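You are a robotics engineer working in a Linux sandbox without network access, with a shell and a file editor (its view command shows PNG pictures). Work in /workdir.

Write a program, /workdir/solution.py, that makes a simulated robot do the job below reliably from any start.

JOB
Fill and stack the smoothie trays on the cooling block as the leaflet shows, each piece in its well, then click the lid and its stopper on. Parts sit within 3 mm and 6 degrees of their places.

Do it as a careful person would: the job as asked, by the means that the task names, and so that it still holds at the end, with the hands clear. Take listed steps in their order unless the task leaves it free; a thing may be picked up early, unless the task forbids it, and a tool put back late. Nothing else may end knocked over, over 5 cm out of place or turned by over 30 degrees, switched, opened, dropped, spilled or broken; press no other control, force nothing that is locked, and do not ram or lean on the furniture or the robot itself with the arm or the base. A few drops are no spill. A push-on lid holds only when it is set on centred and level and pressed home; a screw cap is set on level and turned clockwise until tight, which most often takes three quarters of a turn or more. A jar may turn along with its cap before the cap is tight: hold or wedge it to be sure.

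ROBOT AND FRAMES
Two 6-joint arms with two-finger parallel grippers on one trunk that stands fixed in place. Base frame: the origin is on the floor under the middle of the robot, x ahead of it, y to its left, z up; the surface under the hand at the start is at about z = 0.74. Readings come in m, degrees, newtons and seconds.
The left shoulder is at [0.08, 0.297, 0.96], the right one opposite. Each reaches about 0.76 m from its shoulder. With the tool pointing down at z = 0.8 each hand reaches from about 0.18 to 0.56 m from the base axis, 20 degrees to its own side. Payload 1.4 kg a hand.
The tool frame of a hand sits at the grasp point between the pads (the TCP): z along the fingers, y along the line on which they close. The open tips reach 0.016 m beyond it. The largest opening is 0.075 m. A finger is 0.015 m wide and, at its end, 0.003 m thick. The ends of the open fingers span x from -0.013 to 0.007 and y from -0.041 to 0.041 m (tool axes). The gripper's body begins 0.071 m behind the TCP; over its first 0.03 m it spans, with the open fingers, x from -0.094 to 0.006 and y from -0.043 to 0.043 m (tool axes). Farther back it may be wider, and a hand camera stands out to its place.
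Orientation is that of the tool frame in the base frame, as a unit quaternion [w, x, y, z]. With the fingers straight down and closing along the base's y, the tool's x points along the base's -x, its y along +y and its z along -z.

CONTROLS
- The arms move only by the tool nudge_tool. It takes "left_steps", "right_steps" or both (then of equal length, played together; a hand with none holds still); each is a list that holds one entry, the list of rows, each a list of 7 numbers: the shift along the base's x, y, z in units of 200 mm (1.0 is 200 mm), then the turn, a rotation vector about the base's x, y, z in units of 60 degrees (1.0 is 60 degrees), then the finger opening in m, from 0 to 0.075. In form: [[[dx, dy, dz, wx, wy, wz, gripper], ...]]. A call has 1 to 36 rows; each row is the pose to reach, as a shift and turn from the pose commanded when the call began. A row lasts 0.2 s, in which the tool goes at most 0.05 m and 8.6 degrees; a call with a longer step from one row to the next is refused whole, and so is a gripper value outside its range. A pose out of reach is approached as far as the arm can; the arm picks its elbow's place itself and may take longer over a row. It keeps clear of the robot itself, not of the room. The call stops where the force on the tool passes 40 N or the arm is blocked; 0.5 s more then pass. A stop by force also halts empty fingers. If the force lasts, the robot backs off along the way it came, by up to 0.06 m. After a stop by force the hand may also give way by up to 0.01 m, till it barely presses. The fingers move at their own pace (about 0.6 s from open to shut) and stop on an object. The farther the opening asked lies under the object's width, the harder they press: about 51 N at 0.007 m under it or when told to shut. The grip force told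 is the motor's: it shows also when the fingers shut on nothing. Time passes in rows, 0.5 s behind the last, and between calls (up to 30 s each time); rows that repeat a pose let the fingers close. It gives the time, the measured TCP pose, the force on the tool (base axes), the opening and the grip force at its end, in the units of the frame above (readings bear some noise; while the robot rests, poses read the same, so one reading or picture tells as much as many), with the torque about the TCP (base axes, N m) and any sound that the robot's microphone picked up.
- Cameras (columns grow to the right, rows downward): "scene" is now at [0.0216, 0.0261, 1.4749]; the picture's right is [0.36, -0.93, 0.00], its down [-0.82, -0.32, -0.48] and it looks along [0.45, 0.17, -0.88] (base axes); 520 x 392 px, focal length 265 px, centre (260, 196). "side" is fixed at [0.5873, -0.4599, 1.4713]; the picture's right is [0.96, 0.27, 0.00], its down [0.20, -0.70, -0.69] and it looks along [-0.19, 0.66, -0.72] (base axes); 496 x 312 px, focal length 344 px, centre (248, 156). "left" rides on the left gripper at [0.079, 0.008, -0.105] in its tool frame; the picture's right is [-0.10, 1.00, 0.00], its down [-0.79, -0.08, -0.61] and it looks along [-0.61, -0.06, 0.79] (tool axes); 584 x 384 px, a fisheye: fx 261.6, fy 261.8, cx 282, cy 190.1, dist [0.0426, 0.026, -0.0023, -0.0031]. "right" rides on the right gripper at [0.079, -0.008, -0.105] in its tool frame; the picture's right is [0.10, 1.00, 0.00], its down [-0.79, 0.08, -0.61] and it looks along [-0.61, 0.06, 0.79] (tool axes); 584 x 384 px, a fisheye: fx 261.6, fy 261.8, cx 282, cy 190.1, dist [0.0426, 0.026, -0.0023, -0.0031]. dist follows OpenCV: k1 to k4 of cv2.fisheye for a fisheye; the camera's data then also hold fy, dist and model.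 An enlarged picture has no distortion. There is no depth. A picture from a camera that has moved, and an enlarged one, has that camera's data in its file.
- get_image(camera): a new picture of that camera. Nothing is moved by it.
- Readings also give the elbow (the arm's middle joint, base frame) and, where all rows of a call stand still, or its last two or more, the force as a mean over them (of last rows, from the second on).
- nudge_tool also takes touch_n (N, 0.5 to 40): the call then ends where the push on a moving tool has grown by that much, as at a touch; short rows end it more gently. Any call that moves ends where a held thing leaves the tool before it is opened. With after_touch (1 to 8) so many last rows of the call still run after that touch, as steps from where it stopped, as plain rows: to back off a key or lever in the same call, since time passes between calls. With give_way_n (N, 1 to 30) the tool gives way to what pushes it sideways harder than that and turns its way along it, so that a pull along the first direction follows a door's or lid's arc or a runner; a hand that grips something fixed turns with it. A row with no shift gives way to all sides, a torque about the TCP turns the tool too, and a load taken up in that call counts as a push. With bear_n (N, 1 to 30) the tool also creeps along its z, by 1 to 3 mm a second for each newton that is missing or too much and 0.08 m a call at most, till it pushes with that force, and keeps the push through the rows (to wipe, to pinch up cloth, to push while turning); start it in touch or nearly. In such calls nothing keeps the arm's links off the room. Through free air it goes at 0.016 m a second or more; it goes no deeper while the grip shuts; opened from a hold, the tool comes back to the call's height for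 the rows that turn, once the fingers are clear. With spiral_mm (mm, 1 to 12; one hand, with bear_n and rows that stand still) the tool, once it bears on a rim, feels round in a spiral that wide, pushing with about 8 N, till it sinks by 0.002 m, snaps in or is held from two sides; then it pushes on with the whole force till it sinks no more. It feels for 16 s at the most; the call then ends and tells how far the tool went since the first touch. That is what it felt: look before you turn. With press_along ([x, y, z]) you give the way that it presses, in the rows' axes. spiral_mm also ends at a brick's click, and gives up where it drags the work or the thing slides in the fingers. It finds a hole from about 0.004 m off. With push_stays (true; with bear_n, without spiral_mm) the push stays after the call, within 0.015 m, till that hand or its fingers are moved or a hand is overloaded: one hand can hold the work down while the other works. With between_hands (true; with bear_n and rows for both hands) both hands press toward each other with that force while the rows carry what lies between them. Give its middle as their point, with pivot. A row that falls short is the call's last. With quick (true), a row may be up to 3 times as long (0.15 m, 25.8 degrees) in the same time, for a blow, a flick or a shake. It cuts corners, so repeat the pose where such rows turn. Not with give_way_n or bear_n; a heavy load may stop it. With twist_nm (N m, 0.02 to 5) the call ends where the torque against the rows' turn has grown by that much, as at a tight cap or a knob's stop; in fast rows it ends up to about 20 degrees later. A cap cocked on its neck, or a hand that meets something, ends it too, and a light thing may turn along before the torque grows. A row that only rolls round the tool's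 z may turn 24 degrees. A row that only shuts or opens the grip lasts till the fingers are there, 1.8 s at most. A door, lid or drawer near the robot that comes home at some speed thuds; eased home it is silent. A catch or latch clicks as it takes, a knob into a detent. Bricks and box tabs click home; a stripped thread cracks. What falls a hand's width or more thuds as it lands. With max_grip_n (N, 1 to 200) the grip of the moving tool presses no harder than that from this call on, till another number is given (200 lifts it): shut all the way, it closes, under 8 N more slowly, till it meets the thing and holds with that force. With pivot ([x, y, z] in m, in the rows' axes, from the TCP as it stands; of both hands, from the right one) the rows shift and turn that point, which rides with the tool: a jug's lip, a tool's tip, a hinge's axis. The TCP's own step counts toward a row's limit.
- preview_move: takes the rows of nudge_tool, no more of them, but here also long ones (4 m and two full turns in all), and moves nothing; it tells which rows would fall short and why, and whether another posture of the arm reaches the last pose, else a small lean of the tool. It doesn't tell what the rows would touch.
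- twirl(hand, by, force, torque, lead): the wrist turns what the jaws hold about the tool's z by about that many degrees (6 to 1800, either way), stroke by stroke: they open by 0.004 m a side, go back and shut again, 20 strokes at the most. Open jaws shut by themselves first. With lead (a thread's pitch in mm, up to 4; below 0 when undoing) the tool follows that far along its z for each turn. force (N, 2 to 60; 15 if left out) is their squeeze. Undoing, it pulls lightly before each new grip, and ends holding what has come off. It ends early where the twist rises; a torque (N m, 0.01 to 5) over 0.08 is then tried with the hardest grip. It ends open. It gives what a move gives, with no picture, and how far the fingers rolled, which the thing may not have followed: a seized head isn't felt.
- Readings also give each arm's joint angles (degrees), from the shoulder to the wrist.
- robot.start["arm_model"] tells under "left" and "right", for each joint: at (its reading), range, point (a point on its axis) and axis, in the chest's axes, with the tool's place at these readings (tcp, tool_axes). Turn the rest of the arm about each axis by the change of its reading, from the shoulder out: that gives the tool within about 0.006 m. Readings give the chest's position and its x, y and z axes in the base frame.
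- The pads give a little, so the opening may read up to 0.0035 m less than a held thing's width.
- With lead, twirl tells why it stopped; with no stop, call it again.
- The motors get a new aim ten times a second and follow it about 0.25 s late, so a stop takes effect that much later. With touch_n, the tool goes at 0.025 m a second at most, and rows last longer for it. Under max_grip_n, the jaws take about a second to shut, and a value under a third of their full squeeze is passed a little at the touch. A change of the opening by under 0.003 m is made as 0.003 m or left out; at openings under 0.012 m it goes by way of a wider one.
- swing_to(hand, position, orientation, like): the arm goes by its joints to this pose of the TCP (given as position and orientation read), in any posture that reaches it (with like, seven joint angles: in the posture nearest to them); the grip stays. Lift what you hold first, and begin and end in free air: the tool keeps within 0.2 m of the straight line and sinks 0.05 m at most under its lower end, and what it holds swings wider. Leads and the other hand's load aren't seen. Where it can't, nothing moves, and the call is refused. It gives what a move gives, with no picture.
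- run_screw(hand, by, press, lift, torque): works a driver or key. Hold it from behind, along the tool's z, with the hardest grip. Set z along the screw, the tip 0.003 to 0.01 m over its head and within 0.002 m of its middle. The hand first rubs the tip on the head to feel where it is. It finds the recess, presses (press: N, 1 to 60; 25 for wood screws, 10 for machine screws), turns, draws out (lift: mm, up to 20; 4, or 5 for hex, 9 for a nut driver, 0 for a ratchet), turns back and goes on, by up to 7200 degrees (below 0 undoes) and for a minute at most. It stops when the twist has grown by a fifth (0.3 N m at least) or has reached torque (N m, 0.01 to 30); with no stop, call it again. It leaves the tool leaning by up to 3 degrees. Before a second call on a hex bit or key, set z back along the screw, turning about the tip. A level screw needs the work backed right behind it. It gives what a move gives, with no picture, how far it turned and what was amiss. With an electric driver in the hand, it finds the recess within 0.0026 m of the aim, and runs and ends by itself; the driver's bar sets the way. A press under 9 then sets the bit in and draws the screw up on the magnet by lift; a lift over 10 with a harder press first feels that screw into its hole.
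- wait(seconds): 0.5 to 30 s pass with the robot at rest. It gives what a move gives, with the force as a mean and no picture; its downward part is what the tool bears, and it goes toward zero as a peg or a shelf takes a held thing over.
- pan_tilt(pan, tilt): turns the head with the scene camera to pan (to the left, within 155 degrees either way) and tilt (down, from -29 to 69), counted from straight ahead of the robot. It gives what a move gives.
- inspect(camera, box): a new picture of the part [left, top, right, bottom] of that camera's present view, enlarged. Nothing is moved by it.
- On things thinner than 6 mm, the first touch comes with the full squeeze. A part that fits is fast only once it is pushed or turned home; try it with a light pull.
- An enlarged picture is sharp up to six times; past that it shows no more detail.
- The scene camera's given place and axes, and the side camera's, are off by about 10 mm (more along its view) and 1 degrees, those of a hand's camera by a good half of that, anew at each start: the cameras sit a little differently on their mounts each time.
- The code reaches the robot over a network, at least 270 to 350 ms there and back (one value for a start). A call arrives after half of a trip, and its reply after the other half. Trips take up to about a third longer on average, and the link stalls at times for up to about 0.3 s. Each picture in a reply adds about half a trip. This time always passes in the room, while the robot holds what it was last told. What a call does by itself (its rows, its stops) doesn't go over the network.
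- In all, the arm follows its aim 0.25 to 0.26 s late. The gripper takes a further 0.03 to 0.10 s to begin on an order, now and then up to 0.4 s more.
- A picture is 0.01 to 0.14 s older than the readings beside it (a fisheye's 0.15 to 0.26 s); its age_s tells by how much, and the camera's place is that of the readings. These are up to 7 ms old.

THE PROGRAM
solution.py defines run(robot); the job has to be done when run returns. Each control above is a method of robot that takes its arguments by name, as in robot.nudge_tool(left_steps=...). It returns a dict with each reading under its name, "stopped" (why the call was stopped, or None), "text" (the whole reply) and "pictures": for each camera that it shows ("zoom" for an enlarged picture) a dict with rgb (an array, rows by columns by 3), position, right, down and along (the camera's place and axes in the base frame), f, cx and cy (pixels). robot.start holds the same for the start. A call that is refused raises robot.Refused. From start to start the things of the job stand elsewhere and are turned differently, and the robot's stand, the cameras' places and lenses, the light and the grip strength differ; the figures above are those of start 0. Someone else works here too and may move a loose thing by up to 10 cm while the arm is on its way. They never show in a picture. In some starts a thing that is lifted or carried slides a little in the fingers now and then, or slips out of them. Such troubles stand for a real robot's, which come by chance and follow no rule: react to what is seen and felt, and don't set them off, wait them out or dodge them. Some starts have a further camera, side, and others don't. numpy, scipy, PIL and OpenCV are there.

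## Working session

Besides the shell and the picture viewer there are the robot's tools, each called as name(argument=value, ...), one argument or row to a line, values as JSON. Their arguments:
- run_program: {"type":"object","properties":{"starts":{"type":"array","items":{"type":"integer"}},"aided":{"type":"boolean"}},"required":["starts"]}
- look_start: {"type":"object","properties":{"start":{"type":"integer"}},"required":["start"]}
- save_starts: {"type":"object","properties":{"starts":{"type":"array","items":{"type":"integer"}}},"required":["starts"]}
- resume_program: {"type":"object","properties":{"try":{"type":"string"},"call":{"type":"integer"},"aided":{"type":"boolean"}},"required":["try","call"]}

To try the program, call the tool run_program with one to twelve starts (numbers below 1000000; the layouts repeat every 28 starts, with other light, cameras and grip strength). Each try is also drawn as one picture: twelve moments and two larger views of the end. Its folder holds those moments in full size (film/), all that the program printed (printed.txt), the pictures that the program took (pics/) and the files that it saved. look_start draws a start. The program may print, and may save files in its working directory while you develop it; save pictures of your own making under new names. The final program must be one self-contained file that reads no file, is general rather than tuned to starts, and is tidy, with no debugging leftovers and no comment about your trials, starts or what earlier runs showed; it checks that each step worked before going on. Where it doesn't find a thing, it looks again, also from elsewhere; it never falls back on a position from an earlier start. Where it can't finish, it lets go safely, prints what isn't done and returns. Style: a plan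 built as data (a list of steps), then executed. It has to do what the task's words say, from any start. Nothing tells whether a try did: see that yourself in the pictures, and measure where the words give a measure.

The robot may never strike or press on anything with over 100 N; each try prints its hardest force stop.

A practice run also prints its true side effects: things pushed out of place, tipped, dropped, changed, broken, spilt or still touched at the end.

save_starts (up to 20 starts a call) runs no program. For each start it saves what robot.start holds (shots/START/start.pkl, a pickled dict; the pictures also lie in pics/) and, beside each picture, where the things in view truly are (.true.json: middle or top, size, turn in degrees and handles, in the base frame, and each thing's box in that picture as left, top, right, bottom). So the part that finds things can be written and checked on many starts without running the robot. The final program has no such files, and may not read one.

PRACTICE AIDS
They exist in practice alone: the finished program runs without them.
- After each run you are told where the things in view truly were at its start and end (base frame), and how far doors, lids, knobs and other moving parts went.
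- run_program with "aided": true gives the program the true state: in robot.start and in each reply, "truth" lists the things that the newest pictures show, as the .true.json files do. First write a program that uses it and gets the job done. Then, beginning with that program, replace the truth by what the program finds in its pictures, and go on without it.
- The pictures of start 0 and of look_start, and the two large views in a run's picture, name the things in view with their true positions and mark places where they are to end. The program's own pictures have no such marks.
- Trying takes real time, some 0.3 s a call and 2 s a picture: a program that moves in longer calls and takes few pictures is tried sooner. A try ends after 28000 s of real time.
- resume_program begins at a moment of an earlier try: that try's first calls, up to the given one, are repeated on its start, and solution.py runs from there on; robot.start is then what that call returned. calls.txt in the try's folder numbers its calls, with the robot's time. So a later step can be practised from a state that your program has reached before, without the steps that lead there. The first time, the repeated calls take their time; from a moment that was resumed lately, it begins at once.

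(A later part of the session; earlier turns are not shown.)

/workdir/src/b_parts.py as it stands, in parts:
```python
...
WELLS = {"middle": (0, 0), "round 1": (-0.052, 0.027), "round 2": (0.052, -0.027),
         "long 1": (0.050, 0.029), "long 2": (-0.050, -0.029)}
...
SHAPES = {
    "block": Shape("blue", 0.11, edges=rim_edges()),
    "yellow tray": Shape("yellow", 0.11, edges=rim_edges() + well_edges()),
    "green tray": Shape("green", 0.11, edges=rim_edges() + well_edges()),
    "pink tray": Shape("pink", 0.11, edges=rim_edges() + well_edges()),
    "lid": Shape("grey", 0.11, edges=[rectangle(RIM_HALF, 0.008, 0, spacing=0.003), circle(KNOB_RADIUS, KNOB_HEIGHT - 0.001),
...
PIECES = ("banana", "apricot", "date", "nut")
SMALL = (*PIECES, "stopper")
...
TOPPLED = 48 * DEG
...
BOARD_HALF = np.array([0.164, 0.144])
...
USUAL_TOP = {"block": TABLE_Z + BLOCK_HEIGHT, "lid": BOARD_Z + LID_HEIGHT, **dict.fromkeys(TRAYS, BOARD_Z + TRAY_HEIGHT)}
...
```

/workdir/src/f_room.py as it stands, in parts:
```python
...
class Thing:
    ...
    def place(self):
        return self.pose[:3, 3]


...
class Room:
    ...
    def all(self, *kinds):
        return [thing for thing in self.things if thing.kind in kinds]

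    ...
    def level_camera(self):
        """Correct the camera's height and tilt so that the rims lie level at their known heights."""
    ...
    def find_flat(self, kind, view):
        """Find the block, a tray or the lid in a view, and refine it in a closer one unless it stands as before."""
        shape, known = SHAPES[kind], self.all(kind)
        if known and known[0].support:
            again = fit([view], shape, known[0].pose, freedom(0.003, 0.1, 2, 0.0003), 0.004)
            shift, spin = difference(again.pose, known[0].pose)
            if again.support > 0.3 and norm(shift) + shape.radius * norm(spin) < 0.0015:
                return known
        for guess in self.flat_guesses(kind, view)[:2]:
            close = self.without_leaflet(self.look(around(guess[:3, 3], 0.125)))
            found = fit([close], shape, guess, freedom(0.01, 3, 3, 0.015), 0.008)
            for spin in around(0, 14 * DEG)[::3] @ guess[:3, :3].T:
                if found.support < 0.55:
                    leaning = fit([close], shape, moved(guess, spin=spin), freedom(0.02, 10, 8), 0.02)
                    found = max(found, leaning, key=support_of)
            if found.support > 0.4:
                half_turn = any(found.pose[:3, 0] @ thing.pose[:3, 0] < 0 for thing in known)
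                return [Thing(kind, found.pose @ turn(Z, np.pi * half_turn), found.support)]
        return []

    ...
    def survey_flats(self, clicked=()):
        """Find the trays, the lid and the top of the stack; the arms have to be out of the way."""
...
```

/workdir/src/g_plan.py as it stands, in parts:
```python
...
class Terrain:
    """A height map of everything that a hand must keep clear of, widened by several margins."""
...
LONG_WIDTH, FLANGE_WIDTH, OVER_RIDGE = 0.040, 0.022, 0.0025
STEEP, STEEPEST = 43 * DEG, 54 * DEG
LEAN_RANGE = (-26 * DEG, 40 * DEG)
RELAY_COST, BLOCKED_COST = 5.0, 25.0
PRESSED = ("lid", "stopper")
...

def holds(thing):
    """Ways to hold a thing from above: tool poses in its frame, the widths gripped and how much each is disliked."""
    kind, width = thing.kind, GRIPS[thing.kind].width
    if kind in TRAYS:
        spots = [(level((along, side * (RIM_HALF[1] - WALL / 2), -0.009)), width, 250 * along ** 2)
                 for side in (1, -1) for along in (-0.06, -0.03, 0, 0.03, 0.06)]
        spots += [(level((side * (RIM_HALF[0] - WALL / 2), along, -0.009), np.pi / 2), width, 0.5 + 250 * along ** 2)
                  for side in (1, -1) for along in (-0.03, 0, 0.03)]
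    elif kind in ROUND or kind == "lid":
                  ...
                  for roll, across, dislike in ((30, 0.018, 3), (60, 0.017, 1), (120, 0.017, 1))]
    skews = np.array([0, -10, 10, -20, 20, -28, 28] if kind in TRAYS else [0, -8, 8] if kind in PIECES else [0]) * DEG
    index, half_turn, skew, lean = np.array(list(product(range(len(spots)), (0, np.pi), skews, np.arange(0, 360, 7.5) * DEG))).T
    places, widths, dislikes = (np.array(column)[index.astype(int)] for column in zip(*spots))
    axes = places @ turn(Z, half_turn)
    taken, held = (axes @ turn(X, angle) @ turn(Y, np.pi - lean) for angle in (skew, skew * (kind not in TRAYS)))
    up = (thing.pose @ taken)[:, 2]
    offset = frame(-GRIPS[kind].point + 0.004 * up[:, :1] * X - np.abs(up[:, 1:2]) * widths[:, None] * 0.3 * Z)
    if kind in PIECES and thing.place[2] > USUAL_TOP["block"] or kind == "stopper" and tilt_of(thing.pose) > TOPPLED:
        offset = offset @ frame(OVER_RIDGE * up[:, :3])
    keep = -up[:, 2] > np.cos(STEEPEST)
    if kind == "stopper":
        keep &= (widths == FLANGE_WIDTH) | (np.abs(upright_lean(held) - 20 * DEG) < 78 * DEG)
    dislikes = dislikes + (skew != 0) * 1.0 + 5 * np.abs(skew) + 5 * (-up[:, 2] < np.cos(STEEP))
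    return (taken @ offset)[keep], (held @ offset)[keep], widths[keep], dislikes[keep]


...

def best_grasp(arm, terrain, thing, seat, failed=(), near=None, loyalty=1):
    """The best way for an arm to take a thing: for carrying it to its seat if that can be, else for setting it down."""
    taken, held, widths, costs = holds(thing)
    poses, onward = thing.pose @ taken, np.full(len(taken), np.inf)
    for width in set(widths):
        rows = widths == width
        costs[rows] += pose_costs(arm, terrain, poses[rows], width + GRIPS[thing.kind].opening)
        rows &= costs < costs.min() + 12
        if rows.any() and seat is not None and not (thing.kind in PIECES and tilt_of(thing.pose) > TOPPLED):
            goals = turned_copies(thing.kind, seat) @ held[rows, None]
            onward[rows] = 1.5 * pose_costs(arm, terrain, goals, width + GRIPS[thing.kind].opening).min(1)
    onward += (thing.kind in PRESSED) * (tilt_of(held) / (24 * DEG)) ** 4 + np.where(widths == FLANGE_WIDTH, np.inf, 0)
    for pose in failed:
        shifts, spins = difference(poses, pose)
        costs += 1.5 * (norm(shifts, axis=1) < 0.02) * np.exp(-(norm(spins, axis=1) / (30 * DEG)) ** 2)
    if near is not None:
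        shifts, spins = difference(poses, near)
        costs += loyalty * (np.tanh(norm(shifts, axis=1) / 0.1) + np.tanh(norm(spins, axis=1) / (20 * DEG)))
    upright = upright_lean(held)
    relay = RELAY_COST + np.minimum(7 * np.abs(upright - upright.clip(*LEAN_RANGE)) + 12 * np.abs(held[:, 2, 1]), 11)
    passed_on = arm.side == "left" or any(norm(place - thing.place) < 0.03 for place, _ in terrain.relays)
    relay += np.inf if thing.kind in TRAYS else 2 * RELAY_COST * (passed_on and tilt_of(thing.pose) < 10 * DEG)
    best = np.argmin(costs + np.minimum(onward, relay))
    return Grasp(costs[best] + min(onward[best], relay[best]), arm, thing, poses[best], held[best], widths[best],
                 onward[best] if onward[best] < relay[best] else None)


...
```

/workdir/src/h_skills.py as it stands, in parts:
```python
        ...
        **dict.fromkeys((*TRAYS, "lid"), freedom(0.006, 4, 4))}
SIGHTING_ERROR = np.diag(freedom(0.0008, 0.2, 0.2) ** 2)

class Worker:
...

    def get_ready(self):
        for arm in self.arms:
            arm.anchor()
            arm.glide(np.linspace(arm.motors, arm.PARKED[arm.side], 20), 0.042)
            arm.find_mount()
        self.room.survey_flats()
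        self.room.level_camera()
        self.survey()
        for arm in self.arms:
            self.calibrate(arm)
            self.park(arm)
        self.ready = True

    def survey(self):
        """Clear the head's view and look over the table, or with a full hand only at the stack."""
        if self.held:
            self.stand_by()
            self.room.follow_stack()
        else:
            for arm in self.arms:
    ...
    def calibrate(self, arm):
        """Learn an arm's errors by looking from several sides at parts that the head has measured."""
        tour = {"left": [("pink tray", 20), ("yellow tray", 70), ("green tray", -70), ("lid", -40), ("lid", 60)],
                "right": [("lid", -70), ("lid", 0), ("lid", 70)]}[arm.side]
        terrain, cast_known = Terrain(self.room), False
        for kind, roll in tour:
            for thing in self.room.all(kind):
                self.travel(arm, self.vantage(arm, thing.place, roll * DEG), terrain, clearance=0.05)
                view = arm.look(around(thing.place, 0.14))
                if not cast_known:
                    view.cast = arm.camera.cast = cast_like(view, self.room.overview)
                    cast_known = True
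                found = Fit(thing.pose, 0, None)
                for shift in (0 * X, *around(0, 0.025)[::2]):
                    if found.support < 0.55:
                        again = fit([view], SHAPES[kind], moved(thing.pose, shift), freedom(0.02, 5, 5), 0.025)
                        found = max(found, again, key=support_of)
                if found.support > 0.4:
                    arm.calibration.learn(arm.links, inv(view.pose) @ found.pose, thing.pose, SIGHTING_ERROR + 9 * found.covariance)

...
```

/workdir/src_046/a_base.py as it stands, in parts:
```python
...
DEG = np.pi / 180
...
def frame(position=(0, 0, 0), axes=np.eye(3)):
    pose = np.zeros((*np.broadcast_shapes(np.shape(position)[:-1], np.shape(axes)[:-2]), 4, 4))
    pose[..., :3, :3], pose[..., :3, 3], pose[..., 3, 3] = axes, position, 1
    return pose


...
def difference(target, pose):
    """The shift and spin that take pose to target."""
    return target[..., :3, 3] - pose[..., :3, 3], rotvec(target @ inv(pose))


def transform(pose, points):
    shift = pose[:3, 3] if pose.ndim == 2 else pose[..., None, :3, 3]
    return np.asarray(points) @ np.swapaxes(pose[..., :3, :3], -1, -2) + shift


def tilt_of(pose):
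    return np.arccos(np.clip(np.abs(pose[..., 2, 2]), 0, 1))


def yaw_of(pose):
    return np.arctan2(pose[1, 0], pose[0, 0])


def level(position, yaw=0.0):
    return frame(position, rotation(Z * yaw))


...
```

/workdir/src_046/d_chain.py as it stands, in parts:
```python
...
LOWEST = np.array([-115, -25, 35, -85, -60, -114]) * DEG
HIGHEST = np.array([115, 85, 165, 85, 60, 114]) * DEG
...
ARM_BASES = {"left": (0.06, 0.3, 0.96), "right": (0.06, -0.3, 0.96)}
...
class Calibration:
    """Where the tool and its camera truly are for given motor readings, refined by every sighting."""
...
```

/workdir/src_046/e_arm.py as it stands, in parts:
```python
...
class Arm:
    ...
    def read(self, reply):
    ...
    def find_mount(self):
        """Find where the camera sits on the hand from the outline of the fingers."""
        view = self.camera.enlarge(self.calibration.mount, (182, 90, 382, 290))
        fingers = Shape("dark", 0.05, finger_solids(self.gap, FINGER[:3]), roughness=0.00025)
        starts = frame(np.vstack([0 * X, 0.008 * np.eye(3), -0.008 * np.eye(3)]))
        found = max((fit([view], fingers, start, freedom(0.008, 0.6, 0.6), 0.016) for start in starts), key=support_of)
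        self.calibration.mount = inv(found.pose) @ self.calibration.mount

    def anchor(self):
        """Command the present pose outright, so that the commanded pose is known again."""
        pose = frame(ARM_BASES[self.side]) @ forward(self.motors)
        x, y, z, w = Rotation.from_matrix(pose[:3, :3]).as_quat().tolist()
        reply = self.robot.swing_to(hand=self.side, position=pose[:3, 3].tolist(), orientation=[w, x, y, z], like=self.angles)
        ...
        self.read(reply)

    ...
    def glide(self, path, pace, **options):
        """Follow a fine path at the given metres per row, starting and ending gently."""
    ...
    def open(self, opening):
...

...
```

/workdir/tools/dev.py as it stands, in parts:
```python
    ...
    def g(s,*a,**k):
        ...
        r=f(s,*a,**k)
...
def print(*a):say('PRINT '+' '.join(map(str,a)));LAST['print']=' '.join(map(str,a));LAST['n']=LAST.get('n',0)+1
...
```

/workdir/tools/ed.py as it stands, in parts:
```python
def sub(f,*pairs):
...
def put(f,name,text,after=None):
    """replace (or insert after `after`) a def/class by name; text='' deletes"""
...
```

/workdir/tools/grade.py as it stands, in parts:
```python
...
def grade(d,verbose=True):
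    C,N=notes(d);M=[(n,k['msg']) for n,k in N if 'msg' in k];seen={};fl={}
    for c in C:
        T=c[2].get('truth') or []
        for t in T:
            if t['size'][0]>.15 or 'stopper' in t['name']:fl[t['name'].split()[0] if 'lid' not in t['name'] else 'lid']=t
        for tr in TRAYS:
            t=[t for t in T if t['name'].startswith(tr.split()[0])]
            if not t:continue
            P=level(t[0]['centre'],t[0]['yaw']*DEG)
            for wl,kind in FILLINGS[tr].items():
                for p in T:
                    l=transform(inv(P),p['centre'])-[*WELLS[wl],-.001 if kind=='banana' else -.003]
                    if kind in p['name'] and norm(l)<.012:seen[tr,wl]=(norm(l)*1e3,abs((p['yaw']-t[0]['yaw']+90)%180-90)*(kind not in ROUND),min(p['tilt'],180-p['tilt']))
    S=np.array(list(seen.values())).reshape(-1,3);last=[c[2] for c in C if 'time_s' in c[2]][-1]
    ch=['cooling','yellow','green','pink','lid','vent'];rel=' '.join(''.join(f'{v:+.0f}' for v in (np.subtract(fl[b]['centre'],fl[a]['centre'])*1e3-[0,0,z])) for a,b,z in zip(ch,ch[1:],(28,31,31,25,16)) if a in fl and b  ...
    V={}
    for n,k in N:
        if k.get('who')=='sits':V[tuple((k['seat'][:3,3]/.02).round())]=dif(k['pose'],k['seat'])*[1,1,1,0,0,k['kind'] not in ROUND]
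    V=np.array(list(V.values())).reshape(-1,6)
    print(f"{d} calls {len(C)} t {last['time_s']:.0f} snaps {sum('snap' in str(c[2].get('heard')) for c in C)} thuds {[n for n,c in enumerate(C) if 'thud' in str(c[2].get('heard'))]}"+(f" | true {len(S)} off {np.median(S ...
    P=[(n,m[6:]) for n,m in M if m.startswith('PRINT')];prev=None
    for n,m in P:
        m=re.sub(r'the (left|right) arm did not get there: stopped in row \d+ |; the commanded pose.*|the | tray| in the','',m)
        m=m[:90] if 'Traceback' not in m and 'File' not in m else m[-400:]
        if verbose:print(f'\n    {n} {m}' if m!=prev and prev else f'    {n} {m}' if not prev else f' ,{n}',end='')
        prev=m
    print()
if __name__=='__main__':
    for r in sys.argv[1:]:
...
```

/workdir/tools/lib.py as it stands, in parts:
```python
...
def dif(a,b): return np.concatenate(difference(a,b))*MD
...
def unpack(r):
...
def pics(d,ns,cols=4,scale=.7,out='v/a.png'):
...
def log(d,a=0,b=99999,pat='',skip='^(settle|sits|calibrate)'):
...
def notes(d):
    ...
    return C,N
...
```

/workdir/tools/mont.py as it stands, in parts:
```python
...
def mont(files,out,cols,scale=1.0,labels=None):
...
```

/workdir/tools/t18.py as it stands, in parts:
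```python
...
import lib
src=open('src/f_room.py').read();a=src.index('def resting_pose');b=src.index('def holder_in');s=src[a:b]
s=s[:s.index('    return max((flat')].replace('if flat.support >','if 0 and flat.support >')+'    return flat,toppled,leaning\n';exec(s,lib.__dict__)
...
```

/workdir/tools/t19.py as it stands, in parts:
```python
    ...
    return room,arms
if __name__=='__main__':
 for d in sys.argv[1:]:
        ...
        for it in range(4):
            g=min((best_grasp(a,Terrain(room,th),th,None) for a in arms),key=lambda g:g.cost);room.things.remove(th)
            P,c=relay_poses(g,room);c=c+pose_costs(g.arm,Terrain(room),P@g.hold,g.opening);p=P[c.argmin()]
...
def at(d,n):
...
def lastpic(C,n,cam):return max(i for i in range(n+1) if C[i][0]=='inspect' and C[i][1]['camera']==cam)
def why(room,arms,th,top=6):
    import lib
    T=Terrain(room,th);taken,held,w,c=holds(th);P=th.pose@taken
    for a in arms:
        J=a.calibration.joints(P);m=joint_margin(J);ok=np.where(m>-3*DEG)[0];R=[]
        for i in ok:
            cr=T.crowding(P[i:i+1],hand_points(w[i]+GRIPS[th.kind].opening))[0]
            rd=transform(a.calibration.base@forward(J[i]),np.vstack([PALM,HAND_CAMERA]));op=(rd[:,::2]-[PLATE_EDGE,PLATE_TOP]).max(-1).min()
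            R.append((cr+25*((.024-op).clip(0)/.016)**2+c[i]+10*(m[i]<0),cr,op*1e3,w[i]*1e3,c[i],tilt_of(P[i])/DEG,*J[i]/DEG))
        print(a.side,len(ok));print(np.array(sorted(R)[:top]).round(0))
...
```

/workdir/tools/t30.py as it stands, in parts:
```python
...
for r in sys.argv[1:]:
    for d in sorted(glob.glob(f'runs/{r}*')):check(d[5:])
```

```bash
cd /workdir; python - <<'E'
s=open('/workdir/tools/grade.py').read()
a=s.index("    P=[(n,m[6:])");b=s.index("if __name__")
s=s[:a]+'''    P=[(n,m[6:]) for n,m in M if m.startswith('PRINT')];D={}
    for n,m in P:
        m=re.sub(r'the (left|right) arm did not get there: (stopped in row \\d+ )?|; the commanded pose.*|the | tray| in the| yaw.*|\\.\\d\\b','',m)
        if 'harness' in m or 'All steps' in m:continue
        m=m[:80] if 'Traceback' not in m and 'File' not in m else m[-400:]
        D.setdefault(m,[]).append(n)
    if verbose:
        for m,v in D.items():print('   ',v[0],m,f'x{len(v)}..{v[-1]}' if len(v)>1 else '')
'''+s[b:]
open('/workdir/tools/grade.py','w').write(s)
E
tools/r tools/grade.py 049
```

```text
049_start402 calls 594 t 952 snaps 0 thuds [] | true 5 off 1.0/1.8 yaw 1 tilt 0 | -1+0+0 +0+1-0 -168+253-77 | seen 1.2mm 1.5deg
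    149 DROP date at [376 176 817] 
    332 DROP nut at [372 -15 799] 
    380 nut green (long 2): no nut is within reach x18..585
    593 Not done: nut green (long 2); apricot green (middle); banana green (round 1); ba 
049_start403 calls 1746 t 3353 snaps 1 thuds [1437, 1580] | true 12 off 1.1/2.6 yaw 3 tilt 0 | +0+0+0 +1+0-0 +0+1+0 | seen 2.0mm 3.0deg
    183 banana yellow (middle): banana is no longer where it was 
    403 DROP nut at [526 145 812] 
    450 nut green (long 2): fingers did not close on nut x2..627
    568 nut green (long 2): nut can't be put down as it is held 
    599 DROP nut at [455 -11 796] 
    680 nut green (long 2): (left hand): held thing left tool 
    865 DROP pink at [489 188 874] 
    993 DROP date at [431 -101 759] 
    1220 lid on pink: (left hand): held thing left tool 
    1286 DROP stopper at [428 -16 766] 
    1317 DROP stopper at [429 -5 769] 
    1333 stopper on lid: stopper does not look as it did x3..1479
    1352 stopper on lid: no steady grasp was found for stopper x3..1408
    1436 DROP stopper at [493 187 916] 
    1579 DROP stopper at [498 165 934] 
    1607 DROP stopper at [429 -16 795] 
    1633 stopper on lid: fingers did not get round stopper 
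    1656 DROP stopper at [426 0 757] 
    1667 stopper on lid: (left hand): held thing left tool 
    1704 DROP stopper at [430 -14 778] 
    1745 Not done: stopper on lid 
049_start404 calls 1462 t 2751 snaps 1 thuds [1135, 1225] | true 12 off 2.1/3.7 yaw 2 tilt 0 | +1+1+0 +0+1-0 +1+0+0 | seen 2.2mm 5.3deg
    225 DROP banana at [288 299 821] 
    486 DROP apricot at [339 270 818] 
    548 DROP apricot at [335 271 813] 
    710 date pink (long 1): fingers did not get round date 
    735 DROP date at [456 -13 802] 
    779 DROP date at [389 296 882] 
    835 date pink (long 2): date is no longer where it was 
    1134 DROP stopper at [345 272 911] 
    1163 DROP stopper at [498 82 837] 
    1191 DROP stopper at [478 85 801] 
    1223 DROP stopper at [338 273 888] 
    1241 stopper on lid: no stopper is within reach x9..1343
    1332 stopper on lid: stopper is no longer where it was x2..1354
    1450 stopper on lid: out of reach x2..1453
    1461 Not done: stopper on lid 
049_start405 calls 1256 t 2277 snaps 2 thuds [1056] | true 12 off 1.1/2.7 yaw 2 tilt 64 | -1+1+0 -1+0-0 +0+1+0 | seen 2.0mm 3.9deg
    307 DROP green at [508 189 847] 
    684 DROP date at [491 180 864] 
    799 banana pink (middle): banana is no longer where it was 
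    988 apricot pink (round 2): apricot can't be put down as it is held 
    992 DROP apricot at [399 -5 839] 
    1055 DROP lid at [627 -89 889] 
    1083 DROP lid at [414 -66 768] 
    1113 DROP lid at [503 194 885] 
    1148 DROP lid at [502 193 874] 
049_start406 calls 1229 t 2254 snaps 2 thuds [971] | true 12 off 1.2/1.6 yaw 2 tilt 0 | +0-1+0 +1-1-0 +0-1+0 | seen 2.0mm 2.2deg
    339 DROP nut at [444 6 798] 
    875 DROP apricot at [586 128 870] 
    941 apricot pink (round 2): no steady grasp was found for apricot 
    965 apricot pink (round 2): apricot can't be put down as it is held x2..969
    970 DROP apricot at [442 442 861] 
    1087 DROP lid at [425 -69 768] 
    1099 lid on pink: (right hand): held thing left tool 
    1194 DROP stopper at [545 177 887] 
049_start407 calls 2473 t 4560 snaps 1 thuds [1083] | true 12 off 1.0/2.4 yaw 0 tilt 0 | +0-1+0 -1+0-0 -1-1+0 | seen 2.1mm 0.9deg
    204 banana yellow (round 1): banana is no longer where it was 
    406 nut green (long 2): nut can't be put down as it is held 
    567 DROP banana at [497 74 817] 
    632 DROP pink at [443 99 901] 
    883 apricot pink (round 2): apricot can't be put down as it is held 
    885 DROP apricot at [371 -89 780] 
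    1030 DROP stopper at [447 94 902] 
    1082 DROP stopper at [499 234 847] 
    1188 stopper on lid: no stopper is in sight x14..2466
    2472 Not done: stopper on lid 
049_start408 calls 2328 t 4229 snaps 1 thuds [] | true 12 off 1.0/1.9 yaw 1 tilt 0 | -1+0+0 +0+0-0 +0-1+0 | seen 2.1mm 1.3deg
    219 DROP banana at [334 84 785] 
    230 banana yellow (middle): banana is not hand as it should be 
    339 DROP banana at [278 95 797] 
    541 DROP apricot at [263 -47 772] 
    744 DROP date at [366 130 861] 
    958 DROP apricot at [391 75 844] 
    978 apricot pink (round 2): apricot can't be put down as it is held 
    1092 DROP stopper at [333 84 888] 
    1103 stopper on lid: stopper is not hand as it should be 
    1135 DROP stopper at [374 -81 781] 
    1163 DROP stopper at [331 -46 783] 
    1262 stopper on lid: no stopper is in sight x12..2322
    2041 stopper on lid: stopper does not look as it did 
    2327 Not done: stopper on lid 
049_start409 calls 1081 t 2058 snaps 2 thuds [] | true 12 off 0.7/1.4 yaw 1 tilt 0 | -1+0+0 +1+1-0 +0+1+0 | seen 1.8mm 1.8deg
    372 DROP nut at [346 -40 797] 
    465 DROP nut at [377 178 815] 
    543 DROP apricot at [419 134 832] 
    718 date pink (long 1): date can't be put down as it is held 
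    780 DROP date at [349 -38 768] 
    844 DROP banana at [415 136 859] 
    965 DROP lid at [419 133 871] 
    1038 DROP stopper at [418 135 918] 
049_start410 calls 1812 t 3460 snaps 0 thuds [] | true 4 off 0.5/0.9 yaw 0 tilt 0 | +0+0+0 +0+1-0 -31+376-77 | seen 0.8mm 0.7deg
    141 date yellow (long 2): date can't be put down as it is held 
    343 nut green (long 1): nut is no longer where it was x18..1804
    1811 Not done: nut green (long 1); nut green (long 2); apricot green (middle); banana 
049_start411 calls 1299 t 2426 snaps 2 thuds [] | true 12 off 0.9/2.2 yaw 1 tilt 0 | +0+0+0 +1+0-0 -1+0+0 | seen 1.8mm 5.1deg
    410 DROP nut at [500 245 823] 
    421 nut green (long 1): nut is not hand as it should be 
    552 DROP apricot at [444 218 816] 
    558 apricot green (middle): (left hand): held thing left tool 
    577 apricot green (middle): apricot is no longer where it was x2..593
    719 DROP banana at [496 39 829] 
    781 pink on green: (left hand): held thing left tool 
    1173 DROP lid at [576 23 781] 
049_start412 calls 1190 t 2407 snaps 2 thuds [] | true 12 off 1.0/2.1 yaw 3 tilt 0 | +0+1+0 -1+0-0 -1+1+0 | seen 1.7mm 4.1deg
    326 nut green (long 1): fingers did not get round nut 
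    376 DROP nut at [395 45 839] 
    444 nut green (long 2): fingers did not get round nut 
    457 nut green (long 2): nut is no longer where it was 
    522 DROP nut at [385 224 817] 
    550 nut green (long 2): nut did not get down into its well 
    624 apricot green (middle): apricot is no longer where it was 
    792 DROP date at [439 126 849] 
    820 DROP date at [428 -137 785] 
049_start413 calls 1190 t 2211 snaps 2 thuds [] | true 12 off 1.0/1.3 yaw 0 tilt 0 | -1+1+0 -1+0-0 +0+1+0 | seen 2.0mm 4.8deg
    398 nut green (long 1): nut is no longer where it was 
    548 DROP apricot at [462 182 824] 
    919 DROP banana at [343 -10 794] 
```

```bash
cd /workdir; tools/r <<'E'
from t19 import *
d='049_start410';log(d,330,560,pat='^(choose|survey|PRINT|resting)')
C,N,room,arms=at(d,335);print([(t.kind,t.place.round(3),round(t.support,2)) for t in room.all('nut')])
sv=[k['stack_view'] for n,k in N if n<=338 and 'stack_view' in k][-1]
pics(d,[sv-3,sv-2,sv-1,342,343],3,.8)
E
```

```text
339 survey b/y/g ban3 apr3 dat2 nut2 sto1 gre1 pin1 lid1 hol1
339 choose right nut at [511.0 -237.5 760.4] yaw 80 tilt 0.0 cost 7.6 w 0.04 lean 7 on None
343 PRINT nut in the green tray (long 1): the nut is no longer where it was
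349 survey b/y/g ban3 apr3 dat2 nut2 sto1 gre1 pin1 lid1 hol1
349 choose right nut at [510.9 -237.5 760.4] yaw 81 tilt 0.0 cost 10.9 w 0.04 lean 8 on None
353 PRINT nut in the green tray (long 1): the nut is no longer where it was
359 survey b/y/g ban3 apr3 dat2 nut2 sto1 gre1 pin1 lid1 hol1
363 choose right nut at [613.5 -272.3 753.0] yaw -171 tilt 0.0 cost 11.1 w 0.04 lean 38 on None
367 PRINT nut in the green tray (long 1): the nut is no longer where it was
374 survey b/y/g ban3 apr3 dat2 nut2 sto1 gre1 pin1 lid1 hol1
378 choose right nut at [613.4 -272.3 753.0] yaw -171 tilt 0.0 cost 13.2 w 0.04 lean 22 on None
383 PRINT nut in the green tray (long 1): the nut is no longer where it was
390 survey b/y/g ban3 apr3 dat2 nut2 sto1 gre1 pin1 lid1 hol1
424 survey b/y/g ban3 apr3 dat2 nut2 sto1 gre1 pin1 lid1 hol1
432 survey b/y/g ban3 apr3 dat2 nut2 sto1 gre1 pin1 lid1 hol1
440 survey b/y/g ban3 apr3 dat2 nut2 sto1 gre1 pin1 lid1 hol1
448 survey b/y/g ban3 apr3 dat2 nut2 sto1 gre1 pin1 lid1 hol1
456 survey b/y/g ban3 apr3 dat2 nut2 sto1 gre1 pin1 lid1 hol1
464 survey b/y/g ban3 apr3 dat2 nut2 sto1 gre1 pin1 lid1 hol1
473 survey b/y/g ban3 apr3 dat2 nut2 sto1 gre1 pin1 lid1 hol1
481 survey b/y/g ban3 apr3 dat2 nut2 sto1 gre1 pin1 lid1 hol1
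483 choose right nut at [510.7 -237.9 760.4] yaw 81 tilt 0.0 cost 13.9 w 0.04 lean 0 on None
487 PRINT nut in the green tray (long 1): the nut is no longer where it was
494 survey b/y/g ban3 apr3 dat2 nut2 sto1 gre1 pin1 lid1 hol1
528 survey b/y/g ban3 apr3 dat2 nut2 sto1 gre1 pin1 lid1 hol1
535 survey b/y/g ban3 apr3 dat2 nut2 sto1 gre1 pin1 lid1 hol1
542 survey b/y/g ban3 apr3 dat2 nut2 sto1 gre1 pin1 lid1 hol1
550 survey b/y/g ban3 apr3 dat2 nut2 sto1 gre1 pin1 lid1 hol1
557 survey b/y/g ban3 apr3 dat2 nut2 sto1 gre1 pin1 lid1 hol1
[('nut', array([ 0.51, -0.24,  0.76]), np.float64(0.89)), ('nut', array([ 0.61, -0.27,  0.75]), np.float64(0.81))]
```

View /workdir/v/a.png

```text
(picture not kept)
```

```bash
cd /workdir; cat src/d_chain.py | sed -n 45,106p; tools/r <<'E'
from t19 import *
d='049_start410';log(d,0,100,pat='^calibrate')
C,N,room,arms=at(d,335)
for a in arms:print(a.side,a.calibration.values.round(3))
print([(t.kind,t.place.round(3),round(t.support,2)) for t in room.all('lid')],[t['centre'] for t in C[lastpic(C,296,'scene')][2]['truth'] if 'lid' in t['name']])
E
```

```text
def raised(joints, heights):
    return inverse(moved(forward(joints), np.multiply.outer(heights, Z))).clip(LOWEST - DEG, HIGHEST + DEG)


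def derivative(function, at, step=1e-5):
    here = function(at)
    return here, np.array([function(at + step * axis) - here for axis in np.eye(len(at))]).T / step


class Calibration:
    """Where the tool and its camera truly are for given motor readings, refined by every sighting."""

    # Joint zeros, base shift, base tilt, camera turn about the fingertips, sag of five links.
    TYPICAL = np.r_[[0] * 9, np.array([0, -0.95, 0, 0, 0, 0.45, 0.2, 0.4, 0.73, 0.93]) * DEG]
    SPREAD = np.r_[np.array([1.3, 0.25, 0.25, 2.6, 1.6, 2.6]) * DEG, 0.010, 0.010, 0.002,
                   np.array([0.25, 0.3, 0.25, 0.6, 0.15, 0.15, 0.15, 0.2, 0.2, 0.2]) * DEG]
    SHIFT_PER_WRIST_ZERO = 0.26

    def __init__(self, base, mount):
        self.base, self.mount = frame(base), mount
        self.values, self.covariance = self.TYPICAL.copy(), np.diag(self.SPREAD ** 2)

    def stand(self, values):
        return moved(self.base, values[6:9] + self.SHIFT_PER_WRIST_ZERO * values[WRIST] * X, (*values[9:11], 0))

    @staticmethod
    def deviation(joints, values):
        _, shoulder, elbow, wrist, side, _ = np.moveaxis(joints, -1, 0)
        forearm, pitch, sag = np.sin(shoulder + elbow - FOREARM_BEND), shoulder + elbow + wrist, values[14:]
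        return values[:6] + np.stack([0 * side, sag[0] * np.sin(shoulder) + sag[1] * forearm, sag[2] * forearm,
                                      sag[3] * np.sin(pitch), sag[4] * np.sin(side) * np.cos(pitch), 0 * side], -1)

    def tool(self, joints, values=None):
        values = self.values if values is None else values
        return self.stand(values) @ forward(joints + self.deviation(joints, values))

    def camera(self, joints, values=None):
        values = self.values if values is None else values
        return self.tool(joints, values) @ frame(TIPS, rotation(values[11:14])) @ frame(-TIPS) @ self.mount

    def joints(self, poses):
        true = inverse(inv(self.stand(self.values)) @ poses)
        return true - self.deviation(true - self.values[:6], self.values)

    def learn(self, joints, seen, known, covariance):
        """Take in that a thing whose pose is known was seen so from the camera. False if that can't be."""
        def mismatch(values):
            return np.concatenate(difference(self.camera(joints, values) @ seen, known))

        values = self.values
        for _ in range(3):
            residual, jacobian = derivative(mismatch, values)
            residual = residual + jacobian @ (self.values - values)
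            weight = inv(jacobian @ self.covariance @ jacobian.T + covariance)
            gain = self.covariance @ jacobian.T @ weight
            values = self.values - gain @ residual
        if residual @ weight @ residual > 30:
            return False
        self.values, self.covariance = values, self.covariance - gain @ jacobian @ self.covariance
        return True


29 calibrate pink sup 0.81 d [-9.8 2.7 -0.8 0.4 -1.0 3.2]
31 calibrate yellow sup 0.86 d [2.2 -3.2 2.8 -0.3 -0.7 -0.1]
33 calibrate green sup 0.76 d [-1.4 -2.3 0.3 -0.9 0.2 0.1]
35 calibrate grey sup 0.89 d [3.7 0.7 3.3 -0.1 0.2 0.4]
37 calibrate grey sup 0.90 d [7.5 -29.4 0.7 -0.1 0.5 -0.4]
41 calibrate grey sup 0.44 d [2.4 -3.5 -5.8 -9.7 0.6 1.2]
41 calibrate grey sup 0.43 d [-8.2 3.0 -25.7 -3.0 -3.1 -2.2]
41 calibrate grey sup 0.36 d [-6.9 13.4 4.9 -0.1 -0.4 -1.1]
41 calibrate grey sup 0.36 d [17.6 13.4 4.6 -0.0 -1.9 -1.1]
41 calibrate grey sup 0.15 d [-21.8 -1.5 -17.9 -4.7 1.8 2.4]
41 calibrate grey sup 0.93 d [16.0 -4.0 4.5 0.2 -2.1 -1.1]
43 calibrate grey sup 0.94 d [0.4 3.3 1.8 0.8 0.4 0.1]
45 calibrate grey sup 0.93 d [-0.4 0.2 -0.1 0.1 0.1 0.0]
left [-0.01  0.    0.    0.03  0.01  0.04  0.01  0.   -0.    0.01 -0.02  0.   -0.01  0.    0.01  0.    0.01  0.01  0.02]
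right [ 0.01  0.    0.    0.02  0.01 -0.01  0.    0.02 -0.   -0.   -0.01  0.   -0.01  0.    0.01  0.    0.01  0.01  0.02]
[('lid', array([ 0.56, -0.12,  0.76]), 0.93)] []
```

```bash
cd /workdir; tools/r <<'E'
from ed import *
put('h_skills.py','get_ready','''
    def get_ready(self):
        """Calibrate the cameras and the arms; an arm once more if a part that it went by was moved meanwhile."""
        for arm in self.arms:
            arm.anchor()
            arm.glide(np.linspace(arm.motors, arm.PARKED[arm.side], 20), 0.042)
            arm.find_mount()
        self.room.survey_flats()
        self.room.level_camera()
        self.survey()
        for arm in self.arms:
            for _ in range(3):
                marks = self.room.all(*dict(TOURS[arm.side]))
                self.calibrate(arm)
                self.survey()
                if all(any(apart(mark.kind, mark.pose, now.pose) < 0.003 for now in self.room.all(mark.kind)) for mark in marks):
                    break
        self.ready = True
''')
sub('h_skills.py','''        tour = {"left": [("pink tray", 20), ("yellow tray", 70), ("green tray", -70), ("lid", -40), ("lid", 60)],
                "right": [("lid", -70), ("lid", 0), ("lid", 70)]}[arm.side]
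''','''        arm.calibration = Calibration(ARM_BASES[arm.side], arm.calibration.mount)
''','for kind, roll in tour:','for kind, roll in TOURS[arm.side]:',
'SIGHTING_ERROR = ','''TOURS = {"left": [("pink tray", 20), ("yellow tray", 70), ("green tray", -70), ("lid", -40), ("lid", 60)],
         "right": [("lid", -70), ("lid", 0), ("lid", 70)]}
SIGHTING_ERROR = ''')
put('f_room.py','','''
def apart(kind, pose, other):
    """How far a part's outskirts move between two poses."""
    shift, spin = difference(pose, other)
    return norm(shift) + SHAPES[kind].radius * norm(spin)
''',after='around')
sub('f_room.py','''            shift, spin = difference(again.pose, known[0].pose)
            if again.support > 0.3 and norm(shift) + shape.radius * norm(spin) < 0.0015:''','''            if again.support > 0.3 and apart(kind, again.pose, known[0].pose) < 0.0015:''')
from t19 import *
d='049_start402';log(d,372,382)
C,N,room,arms=at(d,379);th=min(room.all('nut'),key=lambda t:t.place[0]);print(th.place*1e3,yaw_of(th.pose)/DEG,room.board[:3,3]*1e3-[*BOARD_HALF*1e3,0],ARM_BASES,LOWEST/DEG,HIGHEST/DEG)
why(room,arms,th)
pics(d,[377],1,1)
E
```

```text
376 survey b/y/g ban3 apr3 dat2 nut2 sto1 gre1 pin1 lid1 hol1
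376 === nut in the green tray (long 2)
376 choose right nut at [223.6 -119.1 753.0] yaw 93 tilt 0.0 cost 12.6 w 0.04 lean 24 on None
380 resting nut sup 0.70 [224.3 -122.8 747.8] yaw 92 tilt 0.0 floors [0.740 0.750]
380 PRINT nut in the green tray (long 2): no nut is within reach
[ 223.61 -119.13  753.04] 93.20593456328888 [ 232.5 -220.5  750. ] {'left': (0.06, 0.3, 0.96), 'right': (0.06, -0.3, 0.96)} [-115.  -25.   35.  -85.  -60. -114.] [115.  85. 165.  85.  60. 114.]
left 352
[[  5.   1.  27.  40.   5.  24. -54.  57.  78.  47. -26. -72.]
 [  6.   0.  26.  40.   6.  24. -54.  52.  88.  37. -25. -83.]
 [  7.   4.  21.  40.   2.  17. -56.  59.  70.  54. -19. -60.]
 [ 10.   0.  31.  40.  10.  46. -55.  57.  76.  58. -47. 111.]
 [ 10.   0.  17.  40.   5.  38. -58.  52.  81.  51. -40. 106.]
 [ 11.   0.  23.  40.  11.  46. -55.  50.  88.  42. -48.  97.]]
right 334
[[  5.   1.  24.  40.   5.  24.  42.  45. 105.  56.   3.  21.]
 [  7.   0.  22.  40.   6.  24.  45.  45. 104.  56.  -0.  14.]
 [  9.   0.  19.  40.   6.  24.  25.  32. 128.  31.  22.  39.]
 [ 17.   4.  13.  40.   2.  17.  40.  37. 114.  47.   3.  33.]
 [ 17.  11.  20.  40.   5.  24.  27.  35. 123.  36.  21.  31.]
 [ 19.   0.  12.  40.   5.  17.  44.  38. 112.  48.   0.  22.]]
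```

View /workdir/v/a.png

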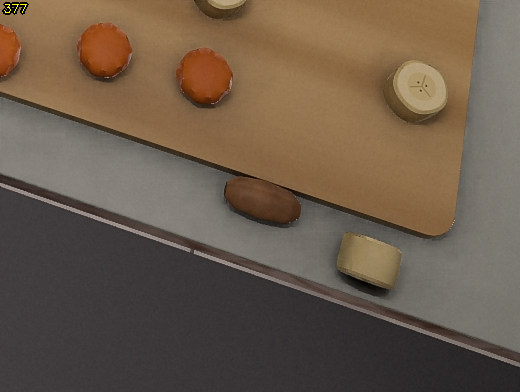

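```bash
cd /workdir; tools/r <<'E'
from ed import *
sub('g_plan.py','def holds(thing):','def holds(thing, aside, over):',
'''    if kind in PIECES and thing.place[2] > USUAL_TOP["block"] or kind == "stopper" and tilt_of(thing.pose) > TOPPLED:
        offset = offset @ frame(OVER_RIDGE * up[:, :3])
''','''    if kind in PIECES and thing.place[2] > USUAL_TOP["block"] or kind == "stopper" and tilt_of(thing.pose) > TOPPLED:
        over = OVER_RIDGE + over / 2
    offset = offset @ frame(aside * X + over * up[:, :3])
''',
'''def best_grasp(arm, terrain, thing, seat, failed=(), near=None, loyalty=1):
    """The best way for an arm to take a thing: for carrying it to its seat if that can be, else for setting it down."""
    taken, held, widths, costs = holds(thing)
''','''def best_hold(shift, arm, terrain, thing, seat, failed, near=None, loyalty=1):
    """The best way for an arm to take a thing: for carrying it to its seat if that can be, else for setting it down."""
    taken, held, widths, costs = holds(thing, *shift)
''','''    dislikes = dislikes + (skew != 0) * 1.0 + 5 * np.abs(skew) + 5 * (-up[:, 2] < np.cos(STEEP))
''','''    dislikes = dislikes + (skew != 0) * 1.0 + 5 * np.abs(skew) + 5 * (-up[:, 2] < np.cos(STEEP))
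''')
put('g_plan.py','','''
def best_grasp(arm, terrain, thing, *terms):
    """The best grasp by a thing's middle or, where there is no room for that, a little beside or above it."""
    grasps = [best_hold((0, 0), arm, terrain, thing, *terms)]
    if thing.kind in SMALL and grasps[0].cost > CRAMPED_COST:
        for shift in ((0, 0.003), (0.0035, 0), (-0.0035, 0), (0.0035, 0.003), (-0.0035, 0.003)):
            grasps.append(best_hold(shift, arm, terrain, thing, *terms))
            grasps[-1].cost += 1000 * norm(shift)
    return min(grasps, key=lambda grasp: grasp.cost)
''',after='best_hold')
sub('g_plan.py','RELAY_COST, BLOCKED_COST = 5.0, 25.0','RELAY_COST, CRAMPED_COST, BLOCKED_COST = 5.0, 16.0, 25.0')
sub('tools/t19.py','holds(th)','holds(th,0,0)','best_grasp(a,Terrain(room,th),th,None)','best_grasp(a,Terrain(room,th),th,None,[])')
E
tools/r <<'E'
from t19 import *
d='049_start402';C,N,room,arms=at(d,379);th=min(room.all('nut'),key=lambda t:t.place[0]);th.pose=[k['pose'] for n,k in N if n==380 and k.get('who')=='resting'][0]
for a in arms:t=time.time();g=best_grasp(a,Terrain(room,th),th,None,[]);print(a.side,g.cost,g.width,tilt_of(g.pose)/DEG,g.point*1e3,time.time()-t)
ims=[]
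for d,n in (('049_start403',1333),('049_start404',1241),('049_start404',1455),('049_start407',1100),('049_start408',1180)):
    C,N=notes(d);m=max(i for i in range(n) if C[i][0]=='inspect' and C[i][1]['camera']=='scene' and C[i][1]['box'][2]-C[i][1]['box'][0]>300);ims.append(unpack(C[m][2])['pictures']['zoom']['rgb'][40:330,110:500,::-1])
mont(ims,'v/a.png',3,1)
E
```

```text
left 25.094211354661766 0.04 15.012696464690839 [-5.31 -0.   14.9 ] 0.052027225494384766
right 12.10671779769656 0.04 22.51269581746345 [-6.18 -0.   14.77] 0.04851961135864258
```

View /workdir/v/a.png

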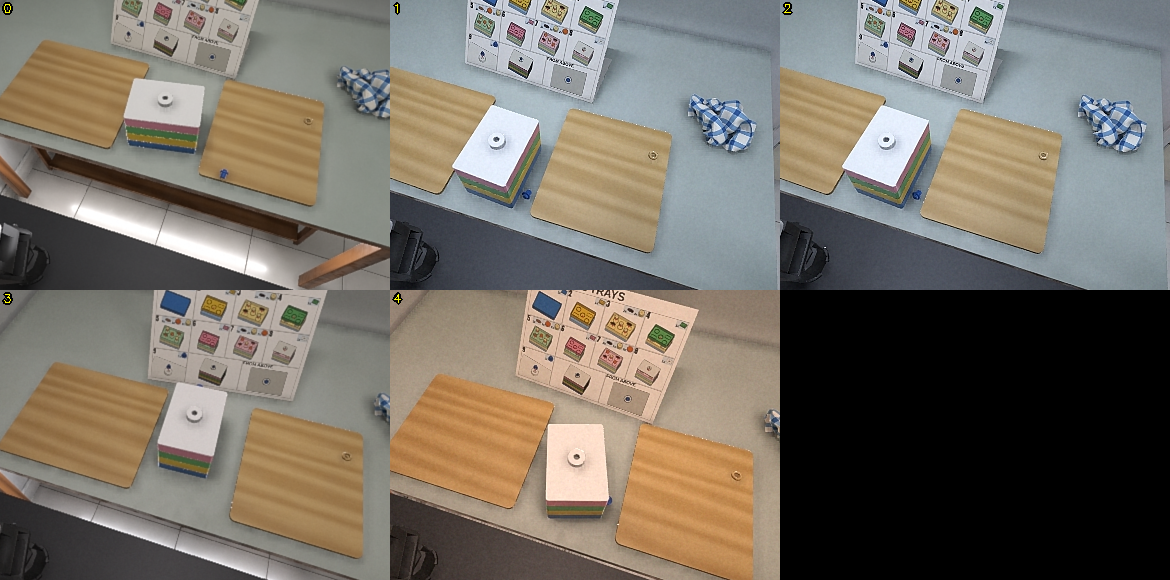

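```bash
cd /workdir; cat > tools/t31.py <<'E'
from t19 import *
# per well: last seen-by-sits offset vs truth at that time and at the end
def seats(d):
    C,N=notes(d);R={}
    def truth(T,tr,kind,xy):
        t=[t for t in T if t['name'].startswith(tr.split()[0])]
        if not t:return
        P=level(t[0]['centre'],t[0]['yaw']*DEG);W=transform(P,[(*w,-.002) for w in WELLS.values()]);w=W[norm((W-P[:3,3])[:,:2]-xy,axis=1).argmin()]
        for p in T:
            if kind in p['name'] and norm(p['centre']-w)<.012:return np.r_[(p['centre']-w)[:2]*1e3,min(p['tilt'],180-p['tilt'])]
    for n,k in N:
        if k.get('who')=='survey':st=k['state'];sv=k['stack_view'];tr=st['room']['stacked'][-1];tp=[t[1] for t in st['things'] if t[0]==tr][0]
        if k.get('who')=='sits' and k['ok']:
            key=(tr,tuple((transform(inv(tp),k['seat'][:3,3])[:2]*100).round()));xy=(k['seat'][:3,3]-tp[:3,3])[:2]
            R[key]=[k['kind'],xy,dif(k['pose'],k['seat']),truth(C[sv][2]['truth'],tr,k['kind'],xy),k['sup'],n,None]
    for c in C:
        if c[2].get('truth'):
            for (tr,_),r in R.items():
                t=truth(c[2]['truth'],tr,r[0],r[1])
                if t is not None:r[6]=t
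    return R
if __name__=='__main__':
    A=[]
    for r in sys.argv[1:]:
        for d in sorted(glob.glob(f'runs/{r}*')):
            for (tr,_),(kind,xy,s,t,sup,n,e) in seats(d[5:]).items():
                if t is None:continue
                A.append((PIECES.index(kind),*s[:2],*t,*e,sup))
                if norm(e[:2])>2.3 or e[2]>3:print(d[14:],n,tr[:3],kind,'seen',s[:2].round(1),'true',t.round(1),'end',e.round(1),round(sup,2))
    A=np.array(A)
    for i,k in enumerate(PIECES):
        a=A[A[:,0]==i];print(k,len(a),'seen-true',(a[:,1:3]-a[:,3:5]).mean(0),(a[:,1:3]-a[:,3:5]).std(0),'seen',a[:,1:3].mean(0),np.percentile(norm(a[:,1:3],axis=1),[50,90,100]),'end',np.percentile(norm(a[:,6:8],axis=1),[50,90,100]),'sup',np.percentile(a[:,9],[0,10,50]))
E
tools/r tools/t31.py 049
```

```text
403 848 gre nut seen [-1.2  1.4] true [-1.5  1.2  0. ] end [-1.5  2.2  0. ] 0.69
403 1232 pin apricot seen [1.4 1.4] true [0.5 1.6 0. ] end [0.5 2.3 0. ] 0.58
404 654 gre nut seen [-0.4  0.2] true [-0.1  0.4  0. ] end [ 2.9 -0.6  0. ] 0.8
404 1053 pin banana seen [-0.3 -0.3] true [0. 0. 0.] end [2. 2. 0.] 0.65
404 1053 pin apricot seen [-0.   0.2] true [-0.   0.4  0. ] end [3.  1.4 0. ] 0.71
404 1053 pin apricot seen [0.5 0.6] true [1.  0.6 0. ] end [1.  3.6 0. ] 0.69
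405 1096 pin date seen [-0.6 -0.3] true [-2.3 -1.  64. ] end [-2.3 -1.  64. ] 0.56
405 1096 pin apricot seen [-0.1  0.6] true [-0.2  0.1  0. ] end [-2.2  1.1  0. ] 0.6
407 953 pin apricot seen [-0.3 -2. ] true [-0.1 -2.2  0. ] end [ 0.9 -2.2  0. ] 0.67
banana 66 seen-true [ 0.01 -0.15] [0.42 0.47] seen [-0.1  -0.12] [0.64 1.35 2.17] end [1.   1.97 2.83] sup [0.48 0.59 0.68]
apricot 20 seen-true [0.15 0.02] [0.38 0.33] seen [ 0.18 -0.34] [0.79 2.01 2.13] end [1.34 2.52 3.7 ] sup [0.55 0.6  0.66]
date 22 seen-true [0.09 0.16] [0.63 0.53] seen [-0.15  0.25] [0.87 1.18 1.23] end [1.   1.93 2.47] sup [0.45 0.54 0.64]
nut 21 seen-true [0.41 0.05] [0.39 0.56] seen [0.32 0.36] [1.14 1.6  1.97] end [1.08 2.06 2.95] sup [0.5  0.53 0.69]
```

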